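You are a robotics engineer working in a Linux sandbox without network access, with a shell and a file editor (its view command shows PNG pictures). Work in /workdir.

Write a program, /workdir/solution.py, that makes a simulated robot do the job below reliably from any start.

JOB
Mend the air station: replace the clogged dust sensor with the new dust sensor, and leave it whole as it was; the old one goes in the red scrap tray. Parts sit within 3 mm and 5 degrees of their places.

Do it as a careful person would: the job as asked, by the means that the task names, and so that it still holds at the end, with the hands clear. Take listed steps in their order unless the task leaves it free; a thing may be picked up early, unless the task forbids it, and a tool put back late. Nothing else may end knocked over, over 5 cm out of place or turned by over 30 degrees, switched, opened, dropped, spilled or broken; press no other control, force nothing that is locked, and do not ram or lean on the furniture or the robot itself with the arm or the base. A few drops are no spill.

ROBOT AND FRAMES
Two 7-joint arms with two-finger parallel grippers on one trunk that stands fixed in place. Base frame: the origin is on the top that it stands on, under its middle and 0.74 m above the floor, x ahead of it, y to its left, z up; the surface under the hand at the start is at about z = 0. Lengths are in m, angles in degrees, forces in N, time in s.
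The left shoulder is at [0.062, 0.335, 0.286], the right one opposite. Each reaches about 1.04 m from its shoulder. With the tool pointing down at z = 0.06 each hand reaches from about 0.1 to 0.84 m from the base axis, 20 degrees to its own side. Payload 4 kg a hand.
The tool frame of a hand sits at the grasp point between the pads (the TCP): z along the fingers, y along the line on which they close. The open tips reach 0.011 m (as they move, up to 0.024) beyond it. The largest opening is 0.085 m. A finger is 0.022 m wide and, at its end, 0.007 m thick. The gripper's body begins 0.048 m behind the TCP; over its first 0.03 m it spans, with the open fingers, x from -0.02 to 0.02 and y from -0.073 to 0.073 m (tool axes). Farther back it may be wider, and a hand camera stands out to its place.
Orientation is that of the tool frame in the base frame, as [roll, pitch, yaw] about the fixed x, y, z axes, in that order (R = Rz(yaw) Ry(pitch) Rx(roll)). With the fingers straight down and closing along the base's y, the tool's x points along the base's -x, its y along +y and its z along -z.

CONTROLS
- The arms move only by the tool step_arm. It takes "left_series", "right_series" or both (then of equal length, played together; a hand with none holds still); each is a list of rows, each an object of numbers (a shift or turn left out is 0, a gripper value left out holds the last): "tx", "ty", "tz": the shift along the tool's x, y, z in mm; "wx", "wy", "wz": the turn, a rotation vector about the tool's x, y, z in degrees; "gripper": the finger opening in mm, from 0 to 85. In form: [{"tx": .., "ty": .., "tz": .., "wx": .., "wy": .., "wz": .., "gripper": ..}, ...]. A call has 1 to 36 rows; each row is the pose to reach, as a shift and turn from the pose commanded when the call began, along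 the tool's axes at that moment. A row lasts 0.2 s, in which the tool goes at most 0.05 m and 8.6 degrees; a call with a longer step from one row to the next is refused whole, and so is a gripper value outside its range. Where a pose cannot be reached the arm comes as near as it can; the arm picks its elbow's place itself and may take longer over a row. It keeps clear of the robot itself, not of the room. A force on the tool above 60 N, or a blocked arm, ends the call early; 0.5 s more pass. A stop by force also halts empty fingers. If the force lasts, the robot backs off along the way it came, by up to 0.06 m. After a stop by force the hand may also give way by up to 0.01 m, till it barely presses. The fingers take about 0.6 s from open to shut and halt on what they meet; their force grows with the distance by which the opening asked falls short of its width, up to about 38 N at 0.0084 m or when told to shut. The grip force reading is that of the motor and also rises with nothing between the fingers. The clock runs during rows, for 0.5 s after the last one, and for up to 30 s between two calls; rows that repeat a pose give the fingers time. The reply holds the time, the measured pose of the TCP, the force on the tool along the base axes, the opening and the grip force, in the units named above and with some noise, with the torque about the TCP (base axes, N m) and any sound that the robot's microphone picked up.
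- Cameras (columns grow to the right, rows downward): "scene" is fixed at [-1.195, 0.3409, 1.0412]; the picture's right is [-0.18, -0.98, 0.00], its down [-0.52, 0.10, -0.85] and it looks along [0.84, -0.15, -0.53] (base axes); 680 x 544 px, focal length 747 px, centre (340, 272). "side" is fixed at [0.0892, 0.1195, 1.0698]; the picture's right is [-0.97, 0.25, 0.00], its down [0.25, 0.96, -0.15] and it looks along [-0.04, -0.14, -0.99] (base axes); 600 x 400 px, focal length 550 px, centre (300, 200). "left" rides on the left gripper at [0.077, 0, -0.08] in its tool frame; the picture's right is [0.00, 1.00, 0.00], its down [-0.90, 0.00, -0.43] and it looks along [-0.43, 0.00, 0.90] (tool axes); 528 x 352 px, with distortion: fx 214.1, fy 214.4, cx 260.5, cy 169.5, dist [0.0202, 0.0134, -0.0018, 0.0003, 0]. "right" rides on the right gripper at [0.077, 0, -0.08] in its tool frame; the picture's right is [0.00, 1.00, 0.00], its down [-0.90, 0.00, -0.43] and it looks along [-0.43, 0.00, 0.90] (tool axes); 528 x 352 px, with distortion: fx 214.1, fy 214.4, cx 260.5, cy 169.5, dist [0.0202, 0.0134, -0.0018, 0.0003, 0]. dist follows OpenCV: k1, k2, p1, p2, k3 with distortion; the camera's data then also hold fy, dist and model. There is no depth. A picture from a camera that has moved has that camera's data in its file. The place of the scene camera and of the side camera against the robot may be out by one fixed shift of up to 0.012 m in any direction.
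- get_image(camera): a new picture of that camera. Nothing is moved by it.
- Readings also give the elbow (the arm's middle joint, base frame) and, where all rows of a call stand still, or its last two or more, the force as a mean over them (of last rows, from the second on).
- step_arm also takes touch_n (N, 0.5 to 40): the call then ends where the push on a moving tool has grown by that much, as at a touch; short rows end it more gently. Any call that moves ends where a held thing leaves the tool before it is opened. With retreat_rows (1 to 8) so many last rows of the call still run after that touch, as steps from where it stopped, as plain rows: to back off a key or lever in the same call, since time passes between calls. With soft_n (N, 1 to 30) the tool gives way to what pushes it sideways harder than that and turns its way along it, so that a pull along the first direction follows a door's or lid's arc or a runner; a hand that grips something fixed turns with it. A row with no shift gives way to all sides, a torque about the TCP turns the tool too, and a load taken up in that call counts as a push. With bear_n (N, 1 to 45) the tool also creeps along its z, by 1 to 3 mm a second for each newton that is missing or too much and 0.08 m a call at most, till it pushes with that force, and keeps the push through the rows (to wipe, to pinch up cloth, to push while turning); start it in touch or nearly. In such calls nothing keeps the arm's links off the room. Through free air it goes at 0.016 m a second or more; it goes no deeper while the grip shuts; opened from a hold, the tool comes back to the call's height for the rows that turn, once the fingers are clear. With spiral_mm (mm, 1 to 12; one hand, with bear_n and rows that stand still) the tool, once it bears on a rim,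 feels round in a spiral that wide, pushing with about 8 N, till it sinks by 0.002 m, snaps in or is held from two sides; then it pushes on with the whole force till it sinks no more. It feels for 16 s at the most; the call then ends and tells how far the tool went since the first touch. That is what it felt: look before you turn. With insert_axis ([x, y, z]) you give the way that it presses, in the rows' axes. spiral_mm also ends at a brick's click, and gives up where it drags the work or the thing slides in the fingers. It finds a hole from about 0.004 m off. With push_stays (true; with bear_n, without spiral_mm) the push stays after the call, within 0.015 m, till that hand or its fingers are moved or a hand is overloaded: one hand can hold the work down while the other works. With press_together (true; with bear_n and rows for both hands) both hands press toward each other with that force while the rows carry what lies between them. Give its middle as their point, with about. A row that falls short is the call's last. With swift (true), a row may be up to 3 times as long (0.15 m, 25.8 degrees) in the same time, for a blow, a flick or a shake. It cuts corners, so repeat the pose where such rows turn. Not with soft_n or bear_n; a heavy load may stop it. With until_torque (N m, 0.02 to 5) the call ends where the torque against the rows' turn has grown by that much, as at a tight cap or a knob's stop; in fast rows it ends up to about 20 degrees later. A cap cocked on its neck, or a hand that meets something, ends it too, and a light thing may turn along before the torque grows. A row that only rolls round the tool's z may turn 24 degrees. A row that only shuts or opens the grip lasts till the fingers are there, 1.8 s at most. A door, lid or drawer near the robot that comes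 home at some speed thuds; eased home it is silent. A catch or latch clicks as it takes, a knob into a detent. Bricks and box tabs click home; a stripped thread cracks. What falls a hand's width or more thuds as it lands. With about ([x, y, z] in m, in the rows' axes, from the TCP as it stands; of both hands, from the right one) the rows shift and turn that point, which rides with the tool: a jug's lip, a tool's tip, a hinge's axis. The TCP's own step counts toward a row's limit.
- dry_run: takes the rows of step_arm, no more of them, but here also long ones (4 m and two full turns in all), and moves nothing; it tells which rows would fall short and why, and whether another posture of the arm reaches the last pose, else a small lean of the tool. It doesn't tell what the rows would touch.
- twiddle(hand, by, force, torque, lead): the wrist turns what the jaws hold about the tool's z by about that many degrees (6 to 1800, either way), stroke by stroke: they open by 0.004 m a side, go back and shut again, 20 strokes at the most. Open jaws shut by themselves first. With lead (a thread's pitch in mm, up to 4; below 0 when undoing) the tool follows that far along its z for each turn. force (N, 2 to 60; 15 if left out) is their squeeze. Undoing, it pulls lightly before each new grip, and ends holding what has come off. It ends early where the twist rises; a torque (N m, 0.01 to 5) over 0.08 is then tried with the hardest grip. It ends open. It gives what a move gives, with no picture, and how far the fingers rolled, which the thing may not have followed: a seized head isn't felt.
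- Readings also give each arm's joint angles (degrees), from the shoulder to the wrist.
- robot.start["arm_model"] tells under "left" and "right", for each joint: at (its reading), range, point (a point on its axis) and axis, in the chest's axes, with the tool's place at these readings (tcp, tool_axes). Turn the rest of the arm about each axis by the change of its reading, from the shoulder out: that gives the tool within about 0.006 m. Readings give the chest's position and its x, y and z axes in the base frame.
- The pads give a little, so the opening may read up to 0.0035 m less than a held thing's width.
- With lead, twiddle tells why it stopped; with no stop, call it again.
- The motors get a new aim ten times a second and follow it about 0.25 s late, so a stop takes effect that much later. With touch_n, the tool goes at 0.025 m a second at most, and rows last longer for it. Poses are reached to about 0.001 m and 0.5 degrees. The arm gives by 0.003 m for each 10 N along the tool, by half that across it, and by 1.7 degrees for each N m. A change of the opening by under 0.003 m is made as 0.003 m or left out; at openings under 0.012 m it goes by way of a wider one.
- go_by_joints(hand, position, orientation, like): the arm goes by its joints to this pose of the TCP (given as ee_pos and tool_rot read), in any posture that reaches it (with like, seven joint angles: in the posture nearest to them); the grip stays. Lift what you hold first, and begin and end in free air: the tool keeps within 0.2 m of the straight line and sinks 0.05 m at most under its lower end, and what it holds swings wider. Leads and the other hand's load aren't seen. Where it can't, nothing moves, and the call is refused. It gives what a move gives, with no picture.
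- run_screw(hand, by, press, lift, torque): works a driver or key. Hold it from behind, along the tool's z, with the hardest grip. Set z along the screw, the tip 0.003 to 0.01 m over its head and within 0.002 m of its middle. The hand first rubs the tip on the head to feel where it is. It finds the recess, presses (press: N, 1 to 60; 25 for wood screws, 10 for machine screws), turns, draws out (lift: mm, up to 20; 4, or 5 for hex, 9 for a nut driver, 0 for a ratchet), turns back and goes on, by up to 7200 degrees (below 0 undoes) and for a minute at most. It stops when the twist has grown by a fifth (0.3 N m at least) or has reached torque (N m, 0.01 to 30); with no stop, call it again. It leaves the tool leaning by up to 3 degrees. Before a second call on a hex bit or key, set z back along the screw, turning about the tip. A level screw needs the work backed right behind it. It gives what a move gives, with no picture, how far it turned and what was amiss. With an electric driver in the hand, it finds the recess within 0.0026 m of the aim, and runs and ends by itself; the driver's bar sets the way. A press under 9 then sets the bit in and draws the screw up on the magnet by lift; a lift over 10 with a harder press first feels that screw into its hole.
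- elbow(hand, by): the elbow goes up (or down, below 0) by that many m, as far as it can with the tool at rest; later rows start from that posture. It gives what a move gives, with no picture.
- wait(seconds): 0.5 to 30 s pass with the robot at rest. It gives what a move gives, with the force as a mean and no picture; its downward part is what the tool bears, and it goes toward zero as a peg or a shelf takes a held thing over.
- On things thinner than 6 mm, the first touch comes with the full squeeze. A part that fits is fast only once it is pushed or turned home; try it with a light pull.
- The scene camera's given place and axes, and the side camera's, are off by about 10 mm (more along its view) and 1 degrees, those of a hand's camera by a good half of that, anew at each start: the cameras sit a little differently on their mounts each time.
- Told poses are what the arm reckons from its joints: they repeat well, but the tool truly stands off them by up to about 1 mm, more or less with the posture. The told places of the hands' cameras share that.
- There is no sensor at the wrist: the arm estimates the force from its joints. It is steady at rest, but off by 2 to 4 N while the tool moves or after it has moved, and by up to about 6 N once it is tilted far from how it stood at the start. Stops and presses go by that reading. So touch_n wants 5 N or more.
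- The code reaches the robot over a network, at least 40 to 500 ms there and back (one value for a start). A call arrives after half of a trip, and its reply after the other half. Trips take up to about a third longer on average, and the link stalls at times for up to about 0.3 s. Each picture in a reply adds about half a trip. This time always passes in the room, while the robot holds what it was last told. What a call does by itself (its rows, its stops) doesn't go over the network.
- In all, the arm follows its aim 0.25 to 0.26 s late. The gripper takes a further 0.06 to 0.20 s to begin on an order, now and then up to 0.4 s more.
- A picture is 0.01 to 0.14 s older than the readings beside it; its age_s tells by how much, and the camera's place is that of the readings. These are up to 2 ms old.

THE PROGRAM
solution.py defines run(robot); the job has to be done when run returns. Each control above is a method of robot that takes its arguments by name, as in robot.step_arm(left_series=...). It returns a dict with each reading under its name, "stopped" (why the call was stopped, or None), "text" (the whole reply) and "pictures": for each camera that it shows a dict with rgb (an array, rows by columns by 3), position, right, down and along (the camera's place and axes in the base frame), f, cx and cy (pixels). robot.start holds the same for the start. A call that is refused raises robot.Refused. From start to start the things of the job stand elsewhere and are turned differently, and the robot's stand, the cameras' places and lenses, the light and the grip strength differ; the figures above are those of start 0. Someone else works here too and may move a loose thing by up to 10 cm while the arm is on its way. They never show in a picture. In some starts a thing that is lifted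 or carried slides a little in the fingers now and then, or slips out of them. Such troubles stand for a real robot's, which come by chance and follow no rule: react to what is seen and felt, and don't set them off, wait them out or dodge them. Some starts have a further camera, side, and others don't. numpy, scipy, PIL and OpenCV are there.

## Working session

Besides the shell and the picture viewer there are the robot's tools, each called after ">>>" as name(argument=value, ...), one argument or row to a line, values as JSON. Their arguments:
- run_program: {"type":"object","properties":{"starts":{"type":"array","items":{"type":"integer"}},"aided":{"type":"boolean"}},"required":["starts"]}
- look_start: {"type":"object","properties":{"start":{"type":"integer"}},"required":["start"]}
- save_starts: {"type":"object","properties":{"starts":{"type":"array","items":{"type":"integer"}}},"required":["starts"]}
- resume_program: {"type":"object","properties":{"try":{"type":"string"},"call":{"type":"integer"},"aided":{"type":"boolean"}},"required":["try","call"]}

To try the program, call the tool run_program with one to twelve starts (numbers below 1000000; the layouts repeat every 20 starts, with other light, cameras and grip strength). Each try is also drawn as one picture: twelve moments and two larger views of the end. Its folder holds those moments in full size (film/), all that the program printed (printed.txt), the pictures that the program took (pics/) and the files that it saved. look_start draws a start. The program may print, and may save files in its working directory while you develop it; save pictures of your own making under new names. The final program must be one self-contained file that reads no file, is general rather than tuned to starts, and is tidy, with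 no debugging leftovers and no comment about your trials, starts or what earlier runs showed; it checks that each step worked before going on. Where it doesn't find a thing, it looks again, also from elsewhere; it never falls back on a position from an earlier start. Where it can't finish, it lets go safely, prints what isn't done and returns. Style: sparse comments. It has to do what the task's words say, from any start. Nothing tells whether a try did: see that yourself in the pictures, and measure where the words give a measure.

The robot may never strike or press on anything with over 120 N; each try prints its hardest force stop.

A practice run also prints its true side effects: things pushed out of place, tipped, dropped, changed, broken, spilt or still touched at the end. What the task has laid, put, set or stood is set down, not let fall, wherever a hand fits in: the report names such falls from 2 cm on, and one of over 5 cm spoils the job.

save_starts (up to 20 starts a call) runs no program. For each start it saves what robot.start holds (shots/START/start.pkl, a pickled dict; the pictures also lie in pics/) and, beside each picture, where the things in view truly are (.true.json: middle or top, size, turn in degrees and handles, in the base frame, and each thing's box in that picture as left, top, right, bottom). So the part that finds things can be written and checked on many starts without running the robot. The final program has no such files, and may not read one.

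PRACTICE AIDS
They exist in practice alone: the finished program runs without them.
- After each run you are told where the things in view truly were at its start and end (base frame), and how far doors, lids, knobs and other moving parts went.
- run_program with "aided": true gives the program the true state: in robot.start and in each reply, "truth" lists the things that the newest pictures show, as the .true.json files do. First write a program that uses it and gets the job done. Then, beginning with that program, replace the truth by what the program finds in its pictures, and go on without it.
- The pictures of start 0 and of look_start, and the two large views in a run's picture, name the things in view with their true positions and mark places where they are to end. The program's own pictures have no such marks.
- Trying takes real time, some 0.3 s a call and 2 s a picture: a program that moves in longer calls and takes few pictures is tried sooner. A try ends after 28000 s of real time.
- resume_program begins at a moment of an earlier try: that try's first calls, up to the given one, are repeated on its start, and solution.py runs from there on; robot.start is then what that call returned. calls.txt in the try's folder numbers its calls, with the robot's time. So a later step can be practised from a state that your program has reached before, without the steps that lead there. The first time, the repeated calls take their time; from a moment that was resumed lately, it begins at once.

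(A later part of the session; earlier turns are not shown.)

>>> run_program(
  starts=[4,0,9,17,13,18],
  aided=true,
)

```text
start 4: the program ran to its end; ended at 318 s after 157 calls; force stops 0; side effects: none; picture: runs/018_start4/film.png
truly, at the start (base frame, m): air station base middle [0.206, -0.05, 0.024], turned -90.0 degrees; new dust sensor middle [0.47, -0.129, 0.011], turned 94.0 degrees; air station hood middle [0.206, -0.05, 0.032], turned -90.0 degrees; red scrap tray top [0.352, -0.006, 0.004], turned -11.0 degrees; orange power switch middle [0.436, 0.279, 0.089], slid to 0.0 (shut 0.0, open 0.016); scrap tray middle [0.352, -0.006, 0.011], turned -11.0 degrees; blue patch lead middle [0.33, 0.188, 0.003]; green patch lead middle [0.24, 0.188, 0.003]; blue plug middle [0.352, 0.315, 0.006], turned 0.0 degrees; blue plug middle [0.308, 0.315, 0.006], turned 0.0 degrees; green plug middle [0.262, 0.315, 0.006], turned 0.0 degrees; green plug middle [0.218, 0.315, 0.006], turned 0.0 degrees; patch chart middle [0.637, 0.365, 0.187], turned -90.0 degrees
truly, at the end (base frame, m): air station base middle [0.206, -0.05, 0.024], turned -90.0 degrees; new dust sensor middle [0.206, -0.05, 0.026], turned 90.0 degrees; air station hood middle [0.206, -0.05, 0.032], turned -89.0 degrees; clogged dust sensor middle [0.352, -0.007, 0.015], turned -101.0 degrees; red scrap tray top [0.352, -0.006, 0.004], turned -11.0 degrees; scrap tray middle [0.352, -0.006, 0.011], turned -11.0 degrees; green patch lead middle [0.24, 0.188, 0.003]; blue patch lead middle [0.33, 0.188, 0.003]; green plug middle [0.218, 0.315, 0.006], turned 0.0 degrees; green plug middle [0.262, 0.315, 0.006], turned 0.0 degrees; blue plug middle [0.308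, 0.315, 0.006], turned 0.0 degrees; blue plug middle [0.352, 0.315, 0.006], turned 0.0 degrees; red plug middle [0.218, 0.416, 0.006], turned -180.0 degrees
truly, parts that move: orange power switch slides from 0 (shut) to 16 (open) mm: 0 at the start, 0 to 0 on the way, 0 at the end
open 3.298325 right 0.0 [0.058 0.032]
shot 5 right base dq [-24   3 -30  -1  14   5 -15] q7 70
hold True -0.0021 -0.3
held [0.3, 2.3, 23.1] -0.0025
pull 0.0034 -1.1 23.2 pop
lower hood 0 0 high 0.0001 [-0.   0.2 -0.1] 1.4
transfer bar None 1.2 ('right', np.float64(0.016), 0)
  inhand moved [ 0.1 -0.   2.5]
lower bar 0 0 high -0.0003 [-0.2  0.2  0.3] 0.6
transfer old tray 0.1 ('right', np.float64(0.034), 0)
  inhand moved [0.  0.1 1.5]
lower old 0 0 high 0.0003 [ 0.3  0.3 -0.3] -0.3
transfer new base 0.0 ('right', np.float64(0.034), 0)
lower new 0 0 high 0.0001 [-0.5  0.1 -0.1] -0.2
transfer bar base 0.7 ('right', np.float64(0.016), 0)
lower bar 0 0 high 0.0005 [-0.1  0.3 -0.5] 0.6
transfer hood base 0.0 ('right', np.float64(0.057), 0)
lower hood 0 0 high 0.0013 [ 0.2  0.4 -1.3] -0.8
push 0.0491 7.2 
push 0.0489 14.8 
push 0.0482 20.4 snap

start 0: the program ran to its end; ended at 438 s after 208 calls; force stops 0; side effects: none; picture: runs/018_start0/film.png
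truly, at the start (base frame, m): air station base middle [0.125, 0.154, 0.024], turned -109.0 degrees; new dust sensor middle [0.074, -0.073, 0.011], turned 53.0 degrees; air station hood middle [0.125, 0.154, 0.032], turned -109.0 degrees; red scrap tray top [0.192, -0.022, 0.004], turned -148.0 degrees; orange power switch middle [0.47, 0.207, 0.089], slid to 0.0 (shut 0.0, open 0.016); red plug middle [0.413, 0.458, 0.006], turned 135.0 degrees; blue patch lead middle [0.331, 0.218, 0.003]; red plug middle [0.444, 0.427, 0.006], turned 135.0 degrees; scrap tray middle [0.192, -0.022, 0.011], turned -148.0 degrees; patch chart middle [0.674, 0.125, 0.187], turned -135.0 degrees; yellow plug middle [0.476, 0.394, 0.006], turned 135.0 degrees; green plug middle [0.341, 0.386, 0.006], turned -45.0 degrees; green plug middle [0.372, 0.355, 0.006], turned -45.0 degrees; yellow plug middle [0.507, 0.363, 0.006], turned 135.0 degrees; blue plug middle [0.405, 0.323, 0.006], turned -45.0 degrees; blue plug middle [0.436, 0.292, 0.006], turned -45.0 degrees
truly, at the end (base frame, m): air station base middle [0.125, 0.154, 0.024], turned -109.0 degrees; new dust sensor middle [0.125, 0.154, 0.026], turned 71.0 degrees; air station hood middle [0.125, 0.154, 0.032], turned -109.0 degrees; clogged dust sensor middle [0.192, -0.023, 0.015], turned -88.0 degrees; red scrap tray top [0.192, -0.022, 0.004], turned -148.0 degrees; scrap tray middle [0.192, -0.022, 0.011], turned -148.0 degrees; green patch lead middle [0.268, 0.282, 0.003]; blue patch lead middle [0.331, 0.218, 0.003]; orange power switch middle [0.47, 0.207, 0.089], slid to 0.0 (shut 0.0, open 0.016); green plug middle [0.341, 0.386, 0.006], turned -45.0 degrees; red plug middle [0.444, 0.427, 0.006], turned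 135.0 degrees; red plug middle [0.413, 0.458, 0.006], turned 135.0 degrees; patch chart middle [0.674, 0.125, 0.187], turned -135.0 degrees
truly, parts that move: orange power switch slides from 0 (shut) to 16 (open) mm: 0 at the start, 0 to 0 on the way, 0 at the end
open 3.7152086268417523 right 0.0 [-0.058  0.032]
hold True -0.0022 2.5
held [1.2, 0.4, 26.0] -0.0025
pull 0.0036 -1.1 25.9 pop
shot 8 right bare dq [55  0 58  1 -8 -1 10] q7 -44
lower hood 0 0 high 0.0011 [ 0.5 -0.1 -1. ] 1.6
transfer bar None 1.1 ('right', np.float64(0.016), 0)
lower bar 0 0 high 0.0006 [ 0.9 -0.  -0.6] 1.5
transfer old tray 0.1 ('right', np.float64(0.034), 0)
lower old 0 0 high 0.0003 [-0.2  0.2 -0.3] 0.8
transfer new None 100.0 ('left', np.float64(0.044), 8)
lower new 0 0 high 0.0009 [ 0.  -0.1 -0.9] 0.2
transfer new base 1.4 ('right', np.float64(0.034), 16)
lower new 0 0 high 0.0001 [-0.1  0.1 -0.1] 1.1
transfer bar base 0.7 ('right', np.float64(0.016), 0)
lower bar 0 0 high 0.0005 [ 0.5  0.  -0.5] 2.1
transfer hood base 6.2 ('right', np.float64(0.057), 16)
lower hood 0 0 high 0.0008 [ 0.5 -0.2 -0.7] 1.1
push 0.0509 6.9 
push 0.0508 12.9 
push 0.0507 18.9 
push 0.0506 22.8 
push 0.0496 27.2 snap

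start 9: the program ran to its end; ended at 316 s after 164 calls; force stops 0; side effects: none; picture: runs/018_start9/film.png
truly, at the start (base frame, m): air station base middle [0.237, 0.192, 0.024], turned -161.0 degrees; new dust sensor middle [0.053, 0.126, 0.011], turned 100.0 degrees; air station hood middle [0.237, 0.192, 0.032], turned -161.0 degrees; red scrap tray top [0.2, 0.016, 0.004], turned 157.0 degrees; orange power switch middle [0.506, 0.313, 0.089], slid to 0.0 (shut 0.0, open 0.016); blue plug middle [0.44, 0.429, 0.006], turned -45.0 degrees; green plug middle [0.408, 0.461, 0.006], turned -45.0 degrees; blue plug middle [0.471, 0.398, 0.006], turned -45.0 degrees; green plug middle [0.377, 0.492, 0.006], turned -45.0 degrees; yellow plug middle [0.512, 0.5, 0.006], turned 135.0 degrees; red plug middle [0.479, 0.533, 0.006], turned 135.0 degrees; yellow plug middle [0.543, 0.469, 0.006], turned 135.0 degrees; red plug middle [0.448, 0.564, 0.006], turned 135.0 degrees; green patch lead middle [0.303, 0.388, 0.003]; blue patch lead middle [0.366, 0.324, 0.003]; scrap tray middle [0.2, 0.016, 0.011], turned 157.0 degrees
truly, at the end (base frame, m): air station base middle [0.237, 0.192, 0.024], turned -161.0 degrees; new dust sensor middle [0.237, 0.192, 0.026], turned 19.0 degrees; air station hood middle [0.237, 0.192, 0.032], turned -161.0 degrees; clogged dust sensor middle [0.2, 0.016, 0.015], turned -143.0 degrees; red scrap tray top [0.2, 0.016, 0.004], turned 157.0 degrees; scrap tray middle [0.2, 0.016, 0.011], turned 157.0 degrees; blue patch lead middle [0.366, 0.324, 0.003]; green patch lead middle [0.303, 0.388, 0.003]; orange power switch middle [0.506, 0.313, 0.089], slid to 0.0 (shut 0.0, open 0.016); blue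 plug middle [0.471, 0.398, 0.006], turned -45.0 degrees; blue plug middle [0.44, 0.429, 0.006], turned -45.0 degrees; green plug middle [0.408, 0.461, 0.006], turned -45.0 degrees; green plug middle [0.377, 0.492, 0.006], turned -45.0 degrees; red plug middle [0.448, 0.564, 0.006], turned 135.0 degrees; red plug middle [0.479, 0.533, 0.006], turned 135.0 degrees; yellow plug middle [0.512, 0.5, 0.006], turned 135.0 degrees
truly, parts that move: orange power switch slides from 0 (shut) to 16 (open) mm: 0 at the start, 0 to 0 on the way, 0 at the end
open 3.680209029378368 right 0.0 [-0.0595  0.018 ]
hold True -0.0015 2.3
held [-0.5, -0.7, 23.0] -0.0017
pull 0.003 -2.6 23.3 pop
lower hood 0 0 high 0.0006 [ 0.4  0.2 -0.8] 0.8
transfer bar None 1.3 ('right', np.float64(0.016), 0)
shot 9 right base dq [ 17   2  30   1 -23   3  19] q7 -57
shot 10 right base dq [ 16   2  30   1 -24   3  18] q7 -52
shot 11 right bare dq [ 13   2  29   1 -27   4  17] q7 -61
lower bar 0 0 high 0.0008 [ 0.  -0.1 -0.8] -0.6
transfer old tray 0.1 ('right', np.float64(0.034), 0)
shot 12 right base dq [ 17   2  29   1 -24   3  19] q7 -56
shot 13 right base dq [ 15   2  28   1 -24   3  18] q7 -52
lower old 0 0 high 0.001 [ 0.3  0.3 -1. ] -0.1
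transfer new base 0.3 ('right', np.float64(0.034), 0)
shot 18 right base dq [ 16   2  27   1 -23   3  18] q7 -57
shot 19 right base dq [ 15   2  28   1 -23   3  17] q7 -52
lower new 0 0 high 0.0007 [ 0.5  0.4 -0.7] -0.1
transfer bar base 0.9 ('right', np.float64(0.016), 0)
shot 21 right bar dq [ 12   2  27   1 -24   3  14] q7 -58
shot 22 right base dq [ 16   2  27   1 -23   3  19] q7 -57
shot 23 right base dq [ 14   2  26   1 -22   3  17] q7 -52
lower bar 0 0 high -0.0006 [ 0.  -0.3  0.6] 0.3
transfer hood base 0.5 ('right', np.float64(0.057), 8)
shot 24 right hood dq [ 19   2  28   1 -29   1  27] q7 -53
shot 25 right hood dq [ 18   2  27   1 -28   1  25] q7 -47
shot 26 right base dq [ 19   2  30   1 -28   1  23] q7 -68
shot 27 right base dq [ 17   2  29   1 -27   1  22] q7 -62
  inhand moved [-0.6  0.5  1.7]
lower hood 0 0 high 0.0004 [-0.2  0.  -0.4] -0.2
push 0.0512 5.1 
push 0.0511 10.5 
push 0.0511 16.0 
push 0.0506 22.7 snap

start 17: the program ran to its end; ended at 368 s after 203 calls; force stops 0; side effects: none; picture: runs/018_start17/film.png
truly, at the start (base frame, m): air station base middle [0.185, 0.116, 0.024], turned -111.0 degrees; new dust sensor middle [0.143, -0.057, 0.011], turned -155.0 degrees; air station hood middle [0.185, 0.116, 0.032], turned -111.0 degrees; red scrap tray top [0.308, 0.03, 0.004], turned 3.0 degrees; scrap tray middle [0.308, 0.03, 0.011], turned 3.0 degrees; red plug middle [0.483, 0.458, 0.006], turned 135.0 degrees; red plug middle [0.515, 0.427, 0.006], turned 135.0 degrees; yellow plug middle [0.547, 0.394, 0.006], turned 135.0 degrees; green plug middle [0.412, 0.386, 0.006], turned -45.0 degrees; yellow plug middle [0.578, 0.363, 0.006], turned 135.0 degrees; green plug middle [0.443, 0.355, 0.006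], turned -45.0 degrees; orange power switch middle [0.541, 0.207, 0.089], slid to 0.0 (shut 0.0, open 0.016); blue plug middle [0.476, 0.323, 0.006], turned -45.0 degrees; blue plug middle [0.507, 0.292, 0.006], turned -45.0 degrees; blue patch lead middle [0.402, 0.218, 0.003]; green patch lead middle [0.338, 0.281, 0.003]
truly, at the end (base frame, m): air station base middle [0.186, 0.116, 0.024], turned -111.0 degrees; new dust sensor middle [0.186, 0.116, 0.026], turned -111.0 degrees; air station hood middle [0.186, 0.116, 0.032], turned -111.0 degrees; clogged dust sensor middle [0.308, 0.03, 0.015], turned -117.0 degrees; red scrap tray top [0.308, 0.03, 0.004], turned 3.0 degrees; scrap tray middle [0.308, 0.03, 0.011], turned 3.0 degrees; green plug middle [0.443, 0.355, 0.006], turned -45.0 degrees; green plug middle [0.412, 0.386, 0.006], turned -45.0 degrees; green patch lead middle [0.338, 0.281, 0.003]; blue plug middle [0.476, 0.323, 0.006], turned -45.0 degrees; blue patch lead middle [0.402, 0.218, 0.003]; blue plug middle [0.507, 0.292, 0.006], turned -45.0 degrees; orange power switch middle [0.541, 0.207, 0.089], slid to 0.0 (shut 0.0, open 0.016); patch chart middle [0.744, 0.125, 0.187], turned -135.0 degrees
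truly, parts that move: orange power switch slides from 0 (shut) to 16 (open) mm: 0 at the start, 0 to 0 on the way, 0 at the end
open 3.3820440542209664 left 0.0 [-0.0595  0.018 ]
hold True -0.0022 0.9
held [0.4, -4.9, 21.5] -0.0025
pull 0.0029 0.9 21.7 pop
lower hood 0 0 high -0.0001 [ 0.1 -0.4  0.1] 3.3
transfer bar None 2.4 ('right', np.float64(0.016), 0)
lower bar 0 0 high -0.0001 [ 0.4 -0.1  0.1] 2.3
transfer old tray 0.0 ('right', np.float64(0.034), 0)
lower old 0 0 high -0.0001 [0.9 0.2 0.1] 2.4
transfer new base 0.3 ('right', np.float64(0.034), 0)
shot 19 right new dq [ 23   1  28   1 -16   1  19] q7 -56
lower new 0 0 high 0.0037 [-0.2 -0.  -3.7] -0.3
lower new 1 0 high 0.0001 [ 0.4 -0.  -0.1] 1.5
transfer bar base 0.7 ('right', np.float64(0.016), 0)
lower bar 0 0 high 0.0008 [-0.  -0.3 -0.8] 2.3
transfer hood base 0.5 ('left', np.float64(0.057), 8)
shot 27 left hood dq [-20   5 -34  -1  27   7 -22] q7 38
transfer hood base 12.1 ('right', np.float64(0.057), 24)
lower hood 0 0 high 0.0019 [-0.5 -0.3 -1.9] 1.1
push 0.0524 7.2 
push 0.0522 13.3 
push 0.0522 17.0 
push 0.052 22.7 
push 0.0513 26.8 snap

start 13: the program ran to its end; ended at 320 s after 161 calls; force stops 0; side effects: none; picture: runs/018_start13/film.png
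truly, at the start (base frame, m): air station base middle [0.376, 0.01, 0.024], turned -71.0 degrees; new dust sensor middle [0.177, -0.161, 0.011], turned -159.0 degrees; air station hood middle [0.376, 0.01, 0.032], turned -71.0 degrees; red scrap tray top [0.39, -0.17, 0.004], turned 48.0 degrees; orange power switch middle [0.436, 0.279, 0.089], slid to 0.0 (shut 0.0, open 0.016); scrap tray middle [0.39, -0.17, 0.011], turned 48.0 degrees; blue patch lead middle [0.33, 0.188, 0.003]; green patch lead middle [0.24, 0.188, 0.003]; blue plug middle [0.352, 0.315, 0.006], turned 0.0 degrees; blue plug middle [0.308, 0.315, 0.006], turned 0.0 degrees; green plug middle [0.262, 0.315, 0.006], turned 0.0 degrees; patch chart middle [0.637, 0.365, 0.187], turned -90.0 degrees; green plug middle [0.218, 0.315, 0.006], turned 0.0 degrees
truly, at the end (base frame, m): air station base middle [0.375, 0.009, 0.024], turned -71.0 degrees; new dust sensor middle [0.375, 0.009, 0.026], turned -71.0 degrees; air station hood middle [0.375, 0.009, 0.032], turned -71.0 degrees; clogged dust sensor middle [0.39, -0.17, 0.015], turned -72.0 degrees; red scrap tray top [0.39, -0.17, 0.004], turned 48.0 degrees; scrap tray middle [0.39, -0.17, 0.011], turned 48.0 degrees; blue patch lead middle [0.33, 0.188, 0.003]; green patch lead middle [0.24, 0.188, 0.003]; orange power switch middle [0.436, 0.279, 0.089], slid to 0.0 (shut 0.0, open 0.016); blue plug middle [0.352, 0.315, 0.006], turned 0.0 degrees; blue plug middle [0.308, 0.315, 0.006], turned 0.0 degrees; orange t-shirt middle [0.078, -0.514, 0.026], its own corners (two of the hem, then the upper outer ends) [[0.06, -0.506, 0.001], [0.094, -0.565, 0.001], [0.116, -0.601, 0.005], [0.012, -0.441, 0.001]], the middle of its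 top edge [0.079, -0.629, 0.001], 24% lying open; green plug middle [0.262, 0.315, 0.006], turned 0.0 degrees; green plug middle [0.218, 0.315, 0.006], turned 0.0 degrees; yellow plug middle [0.308, 0.416, 0.006], turned -180.0 degrees; red plug middle [0.262, 0.416, 0.006], turned -180.0 degrees
truly, parts that move: orange power switch slides from 0 (shut) to 16 (open) mm: 0 at the start, 0 to 0 on the way, 0 at the end
open 2.549021253290908 left 0.068 [0.052 0.   ]
hold True -0.0002 -0.5
held [1.4, -1.5, 24.4] -0.0003
pull 0.0026 0.0 24.3 pop
lower hood 0 0 high 0.0007 [ 0.3  0.2 -0.9] 1.0
transfer bar None 1.1 ('left', np.float64(0.016), 0)
shot 9 left base dq [-19   3 -26  -1  19   2 -18] q7 28
lower bar 0 0 high -0.0004 [ 0.4 -0.3  0.4] 0.7
transfer old tray 0.0 ('left', np.float64(0.034), 0)
lower old 0 0 high 0.0 [ 0.4 -0.4 -0. ] 2.5
transfer new base 0.3 ('left', np.float64(0.034), 0)
shot 16 left new dq [-24   8 -41  -1  37   8 -30] q7 87
shot 17 left new dq [-24   8 -41  -1  37   8 -30] q7 83
lower new 0 0 high 0.004 [ 0.3  0.  -4. ] 2.4
lower new 1 0 high 0.0034 [-1.  -0.1 -3.4] -0.2
lower new -1 0 high 0.0002 [ 0.8 -0.3 -0.2] 1.9
transfer bar base 0.7 ('left', np.float64(0.016), 0)
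lower bar 0 0 high 0.0002 [-0.  -0.2 -0.2] 2.0
transfer hood base 0.4 ('left', np.float64(0.057), 0)
shot 24 left hood dq [-30   8 -44  -1  38   8 -36] q7 102
shot 25 left hood dq [-30   8 -42  -1  38   8 -37] q7 96
lower hood 0 0 high 0.001 [ 0.6 -0.4 -1. ] 1.8
push 0.0488 8.1 
push 0.0487 13.9 
push 0.0486 20.2 
push 0.0476 23.2 snap

start 18: the program ran to its end; ended at 202 s after 105 calls; force stops 0; side effects: as sensor is still touched; picture: runs/018_start18/film.png
truly, at the start (base frame, m): air station base middle [0.333, 0.069, 0.024], turned -164.0 degrees; new dust sensor middle [0.082, 0.068, 0.011], turned 143.0 degrees; air station hood middle [0.333, 0.069, 0.032], turned -164.0 degrees; red scrap tray top [0.221, -0.057, 0.004], turned 155.0 degrees; orange power switch middle [0.576, 0.242, 0.089], slid to 0.0 (shut 0.0, open 0.016); green patch lead middle [0.374, 0.317, 0.003]; blue patch lead middle [0.437, 0.253, 0.003]; green plug middle [0.478, 0.391, 0.006], turned -45.0 degrees; blue plug middle [0.511, 0.358, 0.006], turned -45.0 degrees; green plug middle [0.447, 0.422, 0.006], turned -45.0 degrees; blue plug middle [0.542, 0.327, 0.006], turned -45.0 degrees; scrap tray middle [0.221, -0.057, 0.011], turned 155.0 degrees; red plug middle [0.55, 0.462, 0.006], turned 135.0 degrees; yellow plug middle [0.582, 0.429, 0.006], turned 135.0 degrees; red plug middle [0.519, 0.493, 0.006], turned 135.0 degrees; yellow plug middle [0.613, 0.398, 0.006], turned 135.0 degrees
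truly, at the end (base frame, m): air station base middle [0.333, 0.069, 0.024], turned -164.0 degrees; new dust sensor middle [0.038, 0.101, 0.011], turned 144.0 degrees; air station hood middle [0.239, 0.181, 0.02], turned -164.0 degrees; clogged dust sensor middle [0.221, -0.057, 0.015], turned -145.0 degrees; red scrap tray top [0.221, -0.057, 0.004], turned 155.0 degrees; scrap tray middle [0.221, -0.057, 0.011], turned 155.0 degrees; green patch lead middle [0.374, 0.317, 0.003]; blue patch lead middle [0.437, 0.253, 0.003]; green plug middle [0.447, 0.422, 0.006], turned -45.0 degrees; green plug middle [0.478, 0.391, 0.006], turned -45.0 degrees; blue plug middle [0.511, 0.358, 0.006], turned -45.0 degrees; orange power switch middle [0.576, 0.242, 0.089], slid to 0.0 (shut 0.0, open 0.016); blue plug middle [0.542, 0.327, 0.006], turned -45.0 degrees; orange t-shirt middle [-0.238, -0.065, 0.026], its own corners (two of the hem, then the upper outer ends) [[-0.245, -0.047, 0.001], [-0.262, -0.112, 0.001], [-0.272, -0.153, 0.005], [-0.233, 0.034, 0.001]], the middle of its top edge [-0.319, -0.146, 0.001], 24% lying open
truly, parts that move: orange power switch slides from 0 (shut) to 16 (open) mm: 0 at the start, 0 to 0 on the way, 0 at the end
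open 2.2517727695982845 right 0.068 [0.052 0.   ]
shot 5 right base dq [-18   4 -29  -1  20   7 -17] q7 79
hold True -0.0004 2.6
held [-1.0, -0.3, 21.8] -0.0001
pull 0.0027 -0.3 21.8 pop
lower hood 0 0 high 0.0007 [-0.1 -0.8 -0.7] 3.0
transfer bar None 0.9 ('right', np.float64(0.016), 0)
lower bar 0 0 high 0.0008 [ 0.1 -0.6 -0.8] 1.5
transfer old tray 0.1 ('right', np.float64(0.034), 0)
  inhand moved [-1.2 -0.5  2.5]
lower old 0 0 high -0.0003 [0.3 0.  0.3] 3.0
transfer new None 100.0 ('right', np.float64(0.044), 8)
Traceback (most recent call last):
  File "solution.py", line 992, in run
    try: Job(robot).run()
         ~~~~~~~~~~~~~~^^
  File "solution.py", line 931, in run
    self.transfer(name, destination)
    ~~~~~~~~~~~~~^^^^^^^^^^^^^^^^^^^
  File "solution.py", line 799, in transfer
    if self.reach(grasp):
       ~~~~~~~~~~^^^^^^^
  File "solution.py", line 771, in reach
    raise Trouble(f"the fingers met something above the {LABEL[name]}")
<run_path>.Trouble: the fingers met something above the new sensor
```

```bash
cd /workdir && wc -l src/*.py dev/*.py && cat src/a_geometry.py
```

```text
  192 src/a_geometry.py
  315 src/b_plan.py
  171 src/d_arms.py
  255 src/e_job.py
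   60 src/x_truth.py
   18 src/y_trace.py
   76 dev/base.py
   34 dev/ik.py
   19 dev/kin.py
   25 dev/mast.py
  106 dev/mock.py
   16 dev/mont.py
   13 dev/ortho.py
   10 dev/t_open.py
   32 dev/world.py
 1342 total
"""Mend the air station: swap the clogged dust sensor for the new one and close it up again."""
import itertools
import math

import cv2
import numpy as np
from scipy.ndimage import distance_transform_edt, map_coordinates
from scipy.optimize import least_squares
from scipy.spatial.transform import Rotation

HANDS = ("left", "right")
OTHER = {"left": "right", "right": "left"}
LABEL = {"base": "station", "hood": "hood", "bar": "clamp bar", "old": "clogged sensor",
         "new": "new sensor", "tray": "scrap tray"}

# Every thing's frame is at the middle of its box, x along its length.
SIZE = {"base": np.array([.132, .080, .012]), "hood": np.array([.101, .057, .040]),
        "bar": np.array([.082, .016, .010]), "old": np.array([.044, .034, .022]),
        "new": np.array([.044, .034, .022]), "tray": np.array([.090, .072, .022])}
SEAT = {"hood": .026, "bar": .036, "old": .020, "new": .020}
TIP_HEIGHT = {"hood": .016, "bar": .0016, "old": .009, "new": .009}
POST_X, POST_TOP, TRAY_FLOOR = .033, .048, .004

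SHOULDER = {"left": np.array([.06, .33, .2858]), "right": np.array([.06, -.33, .2858])}
JOINT_SIGN = {"left": np.array([-1, 1, 1, 1, 1, 1, 1]), "right": np.array([1, 1, -1, 1, -1, 1, -1])}
UPPER_ARM, FOREARM, WRIST = .4208, .3143, .3095
BARRED = 100.


# ---------------------------------------------------------------- geometry

def frame(x=0., y=0., z=0., yaw=0.):
    c, s = math.cos(math.radians(yaw)), math.sin(math.radians(yaw))
    return np.array([[c, -s, 0, x], [s, c, 0, y], [0, 0, 1, z], [0, 0, 0, 1.]])


def pointing_down(heading, lean=0.):
    """Fingers down, the camera toward the heading and the wrist leaning that way."""
    c, s = math.cos(math.radians(lean)), math.sin(math.radians(lean))
    return frame(yaw=heading) @ np.array([[c, 0, -s, 0], [0, -1, 0, 0], [-s, 0, -c, 0], [0, 0, 0, 1.]])


def motion(vector):
    """The transform of a shift and a rotation vector."""
    pose = np.eye(4)
    pose[:3, :3] = cv2.Rodrigues(np.array(vector[3:], float))[0]
    pose[:3, 3] = vector[:3]
    return pose


def offset(a, b):
    """Shift and rotation vector that lead from a to b, in a's axes."""
    step = np.linalg.inv(a) @ b
    return np.r_[step[:3, 3], Rotation.from_matrix(step[:3, :3]).as_rotvec()]


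def place(pose, points):
    return points @ np.swapaxes(pose[..., :3, :3], -1, -2) + pose[..., None, :3, 3]


def raised(pose, height):
    return frame(z=height) @ pose


def yaw_of(pose):
    return math.degrees(math.atan2(pose[1, 0], pose[0, 0]))


def tilt_of(pose):
    return math.degrees(math.acos(np.clip(pose[2, 2], -1, 1)))


def wrap(angle, period=360.):
    return (angle + period / 2) % period - period / 2


def apart(a, b):
    return float(np.linalg.norm(a[:2, 3] - b[:2, 3]))


def corners(size):
    return np.array(list(itertools.product((-.5, .5), repeat=3))) * size


def half_height(name, pose):
    return float(np.abs(pose[2, :3]) @ SIZE[name]) / 2


def box_distance(points, pose, size):
    out = np.abs((points - pose[:3, 3]) @ pose[:3, :3]) - np.asarray(size) / 2
    return np.linalg.norm(np.maximum(out, 0), axis=-1) + np.minimum(out.max(-1), 0)


def solids_of(name, pose):
    """The boxes that a thing is made of."""
    if name == "base":
        parts = [((0, 0, 0), SIZE[name]), ((0, 0, .0075), (.094, .050, .003)), ((0, 0, .012), (.052, .042, .006))]
        parts += [((s * POST_X, 0, .024), (.006, .006, .036)) for s in (-1, 1)]
    elif name == "tray":
        parts = [((s * .0425, 0, 0), (.005, .072, .022)) for s in (-1, 1)]
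        parts += [((0, s * .0335, 0), (.090, .005, .022)) for s in (-1, 1)]
    else:
        parts = [((0, 0, 0), SIZE[name])]
    return [(pose @ frame(*centre), np.array(size)) for centre, size in parts]


# ---------------------------------------------------------------- the robot's shape

def tip_depth(opening):
    """How far the finger tips reach beyond the TCP."""
    return math.sqrt(.057 ** 2 - (opening / 2 - .0052) ** 2) - .0321


def hand_spheres(opening):
    """Rows of x, y, z, radius and the clearance wanted, in the tool frame."""
    tip, half = 1000 * tip_depth(opening), 500 * opening
    rows = []
    for s in (-1, 1):
        rows += [(x, s * (half + y), tip - z, 0, 4) for z in (0, 9, 19, 30) for x in (-11, 11) for y in (0, 7)]
        rows += [(0, s * (half + 3.5), tip - 3.5, 3.5, 4)]
        rows += [(x, s * (half + r), tip - z, r, 4) for x in (-4.5, 4.5) for z, r in ((10, 5), (20, 6.5), (32, 6.5))]
        rows += [(0, s * (half + 9), tip - 42, 11, 4), (0, s * (half + 14), tip - 55, 16, 6)]
        rows += [(0, s * (42 + .35 * half), z, 19, 10) for z in (-62, -85)]
        rows += [(0, s * 20, -69, 22, 8), (0, s * 20, -92, 24, 10), (55, s * 20, -155, 32, 15)]
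    rows += [(-40, 0, -103, 24, 12), (83, 0, -100, 22, 15), (52, 0, -108, 20, 12)]
    rows += [(0, 0, z, 42, 15) for z in (-120, -155)] + [(0, 0, z, 48, 25) for z in (-200, -255, -310)]
    return np.array(rows) / 1000


def load_spheres(name, in_hand):
    """Points over the underside and the top rim of a held thing."""
    size = SIZE[name]
    grid = [np.linspace(-s / 2, s / 2, math.ceil(s / .022) + 1) for s in size]
    points = place(in_hand, np.array(list(itertools.product(*grid))))
    return np.c_[points, np.zeros(len(points)), np.full(len(points), .012)]


def posture(hand, tools):
    """Joint angles, elbow and shoulder-to-wrist span for tool poses, with the elbow straight up."""
    span = tools[:, :3, 3] - WRIST * tools[:, :3, 2] - SHOULDER[hand]
    reach = np.linalg.norm(span, axis=1)
    swing = np.arctan2(span[:, 1], span[:, 0])
    bend = np.arccos(np.clip((reach ** 2 - UPPER_ARM ** 2 - FOREARM ** 2) / (2 * UPPER_ARM * FOREARM), -1, 1))
    lean = np.arccos(span[:, 2] / reach) - np.arctan2(FOREARM * np.sin(bend), UPPER_ARM + FOREARM * np.cos(bend))

    def link(angle):
        return np.stack([np.sin(angle) * np.cos(swing), np.sin(angle) * np.sin(swing), np.cos(angle)], 1)

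    across = np.stack([-np.sin(swing), np.cos(swing), 0 * swing], 1)
    axes = np.stack([link(lean + bend + np.pi / 2), across, link(lean + bend)], 1)
    m = axes @ (tools[:, :3, :3] * [-1, -1, 1])
    side = np.where(m[:, 0, 2] < -.05 * np.abs(m[:, 1, 2]), -1, 1)
    joints = np.stack([swing, lean, 0 * swing, bend, np.arctan2(side * m[:, 1, 2], side * m[:, 0, 2]),
                       side * np.arccos(np.clip(m[:, 2, 2], -1, 1)),
                       np.arctan2(side * m[:, 2, 1], -side * m[:, 2, 0])], 1)
    return np.degrees(joints) * JOINT_SIGN[hand], SHOULDER[hand] + UPPER_ARM * link(lean), reach


def arm_spheres(hand, tools, shape, elbows):
    """Centres, radii and wanted clearances of the hand's shape and the arm's links, for each tool pose."""
    wrists = (tools[:, :3, 3] - WRIST * tools[:, :3, 2])[:, None]
    elbows = elbows[:, None]
    share = np.linspace(.2, 1, 5)[:, None]
    links = [wrists + share * (elbows - wrists), elbows + share[:4] * (SHOULDER[hand] - elbows)]
    centres = np.concatenate([place(tools, shape[:, :3])] + links, 1)
    return centres, np.r_[shape[:, 3], np.full(9, .055)], np.r_[shape[:, 4], np.full(9, .03)]


def trunk_distance(hand, points):
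    """Distance to the mast and to the other arm's column."""
    def column(centre, radius, height):
        out = np.linalg.norm(points[..., :2] - centre[:2], axis=-1) - radius
        over = points[..., 2] - height
        return np.hypot(np.maximum(out, 0), np.maximum(over, 0)) + np.minimum(np.maximum(out, over), 0)

    foot, along = np.array([0, 0, .115]), np.array([-.26, 0, .966])
    run = np.maximum((points - foot) @ along, 0)[..., None]
    pole = np.linalg.norm(points - foot - run * along, axis=-1) - .024
    plate = box_distance(points, frame(-.025, 0, .1025), (.19, .058, .027))
    return np.minimum.reduce([pole, plate, column(np.zeros(2), .053, .045), column(np.zeros(2), .045, .09),
                              column(SHOULDER[OTHER[hand]], .055, .34)])


def crowding(gap, wanted):
    """Cost of clearances (last axis) that fall short of what is wanted."""
    short = np.clip(1 - gap / wanted, 0, None).max(-1)
    return 3 * short ** 2 + BARRED * np.clip((short - .8) * 10, 0, None)


def overshoot(value, easy, limit):
    part = np.clip((value - easy) / (limit - easy), 0, None)
    return 2 * part ** 2 + BARRED * np.clip((part - 1) * 10, 0, None)
```

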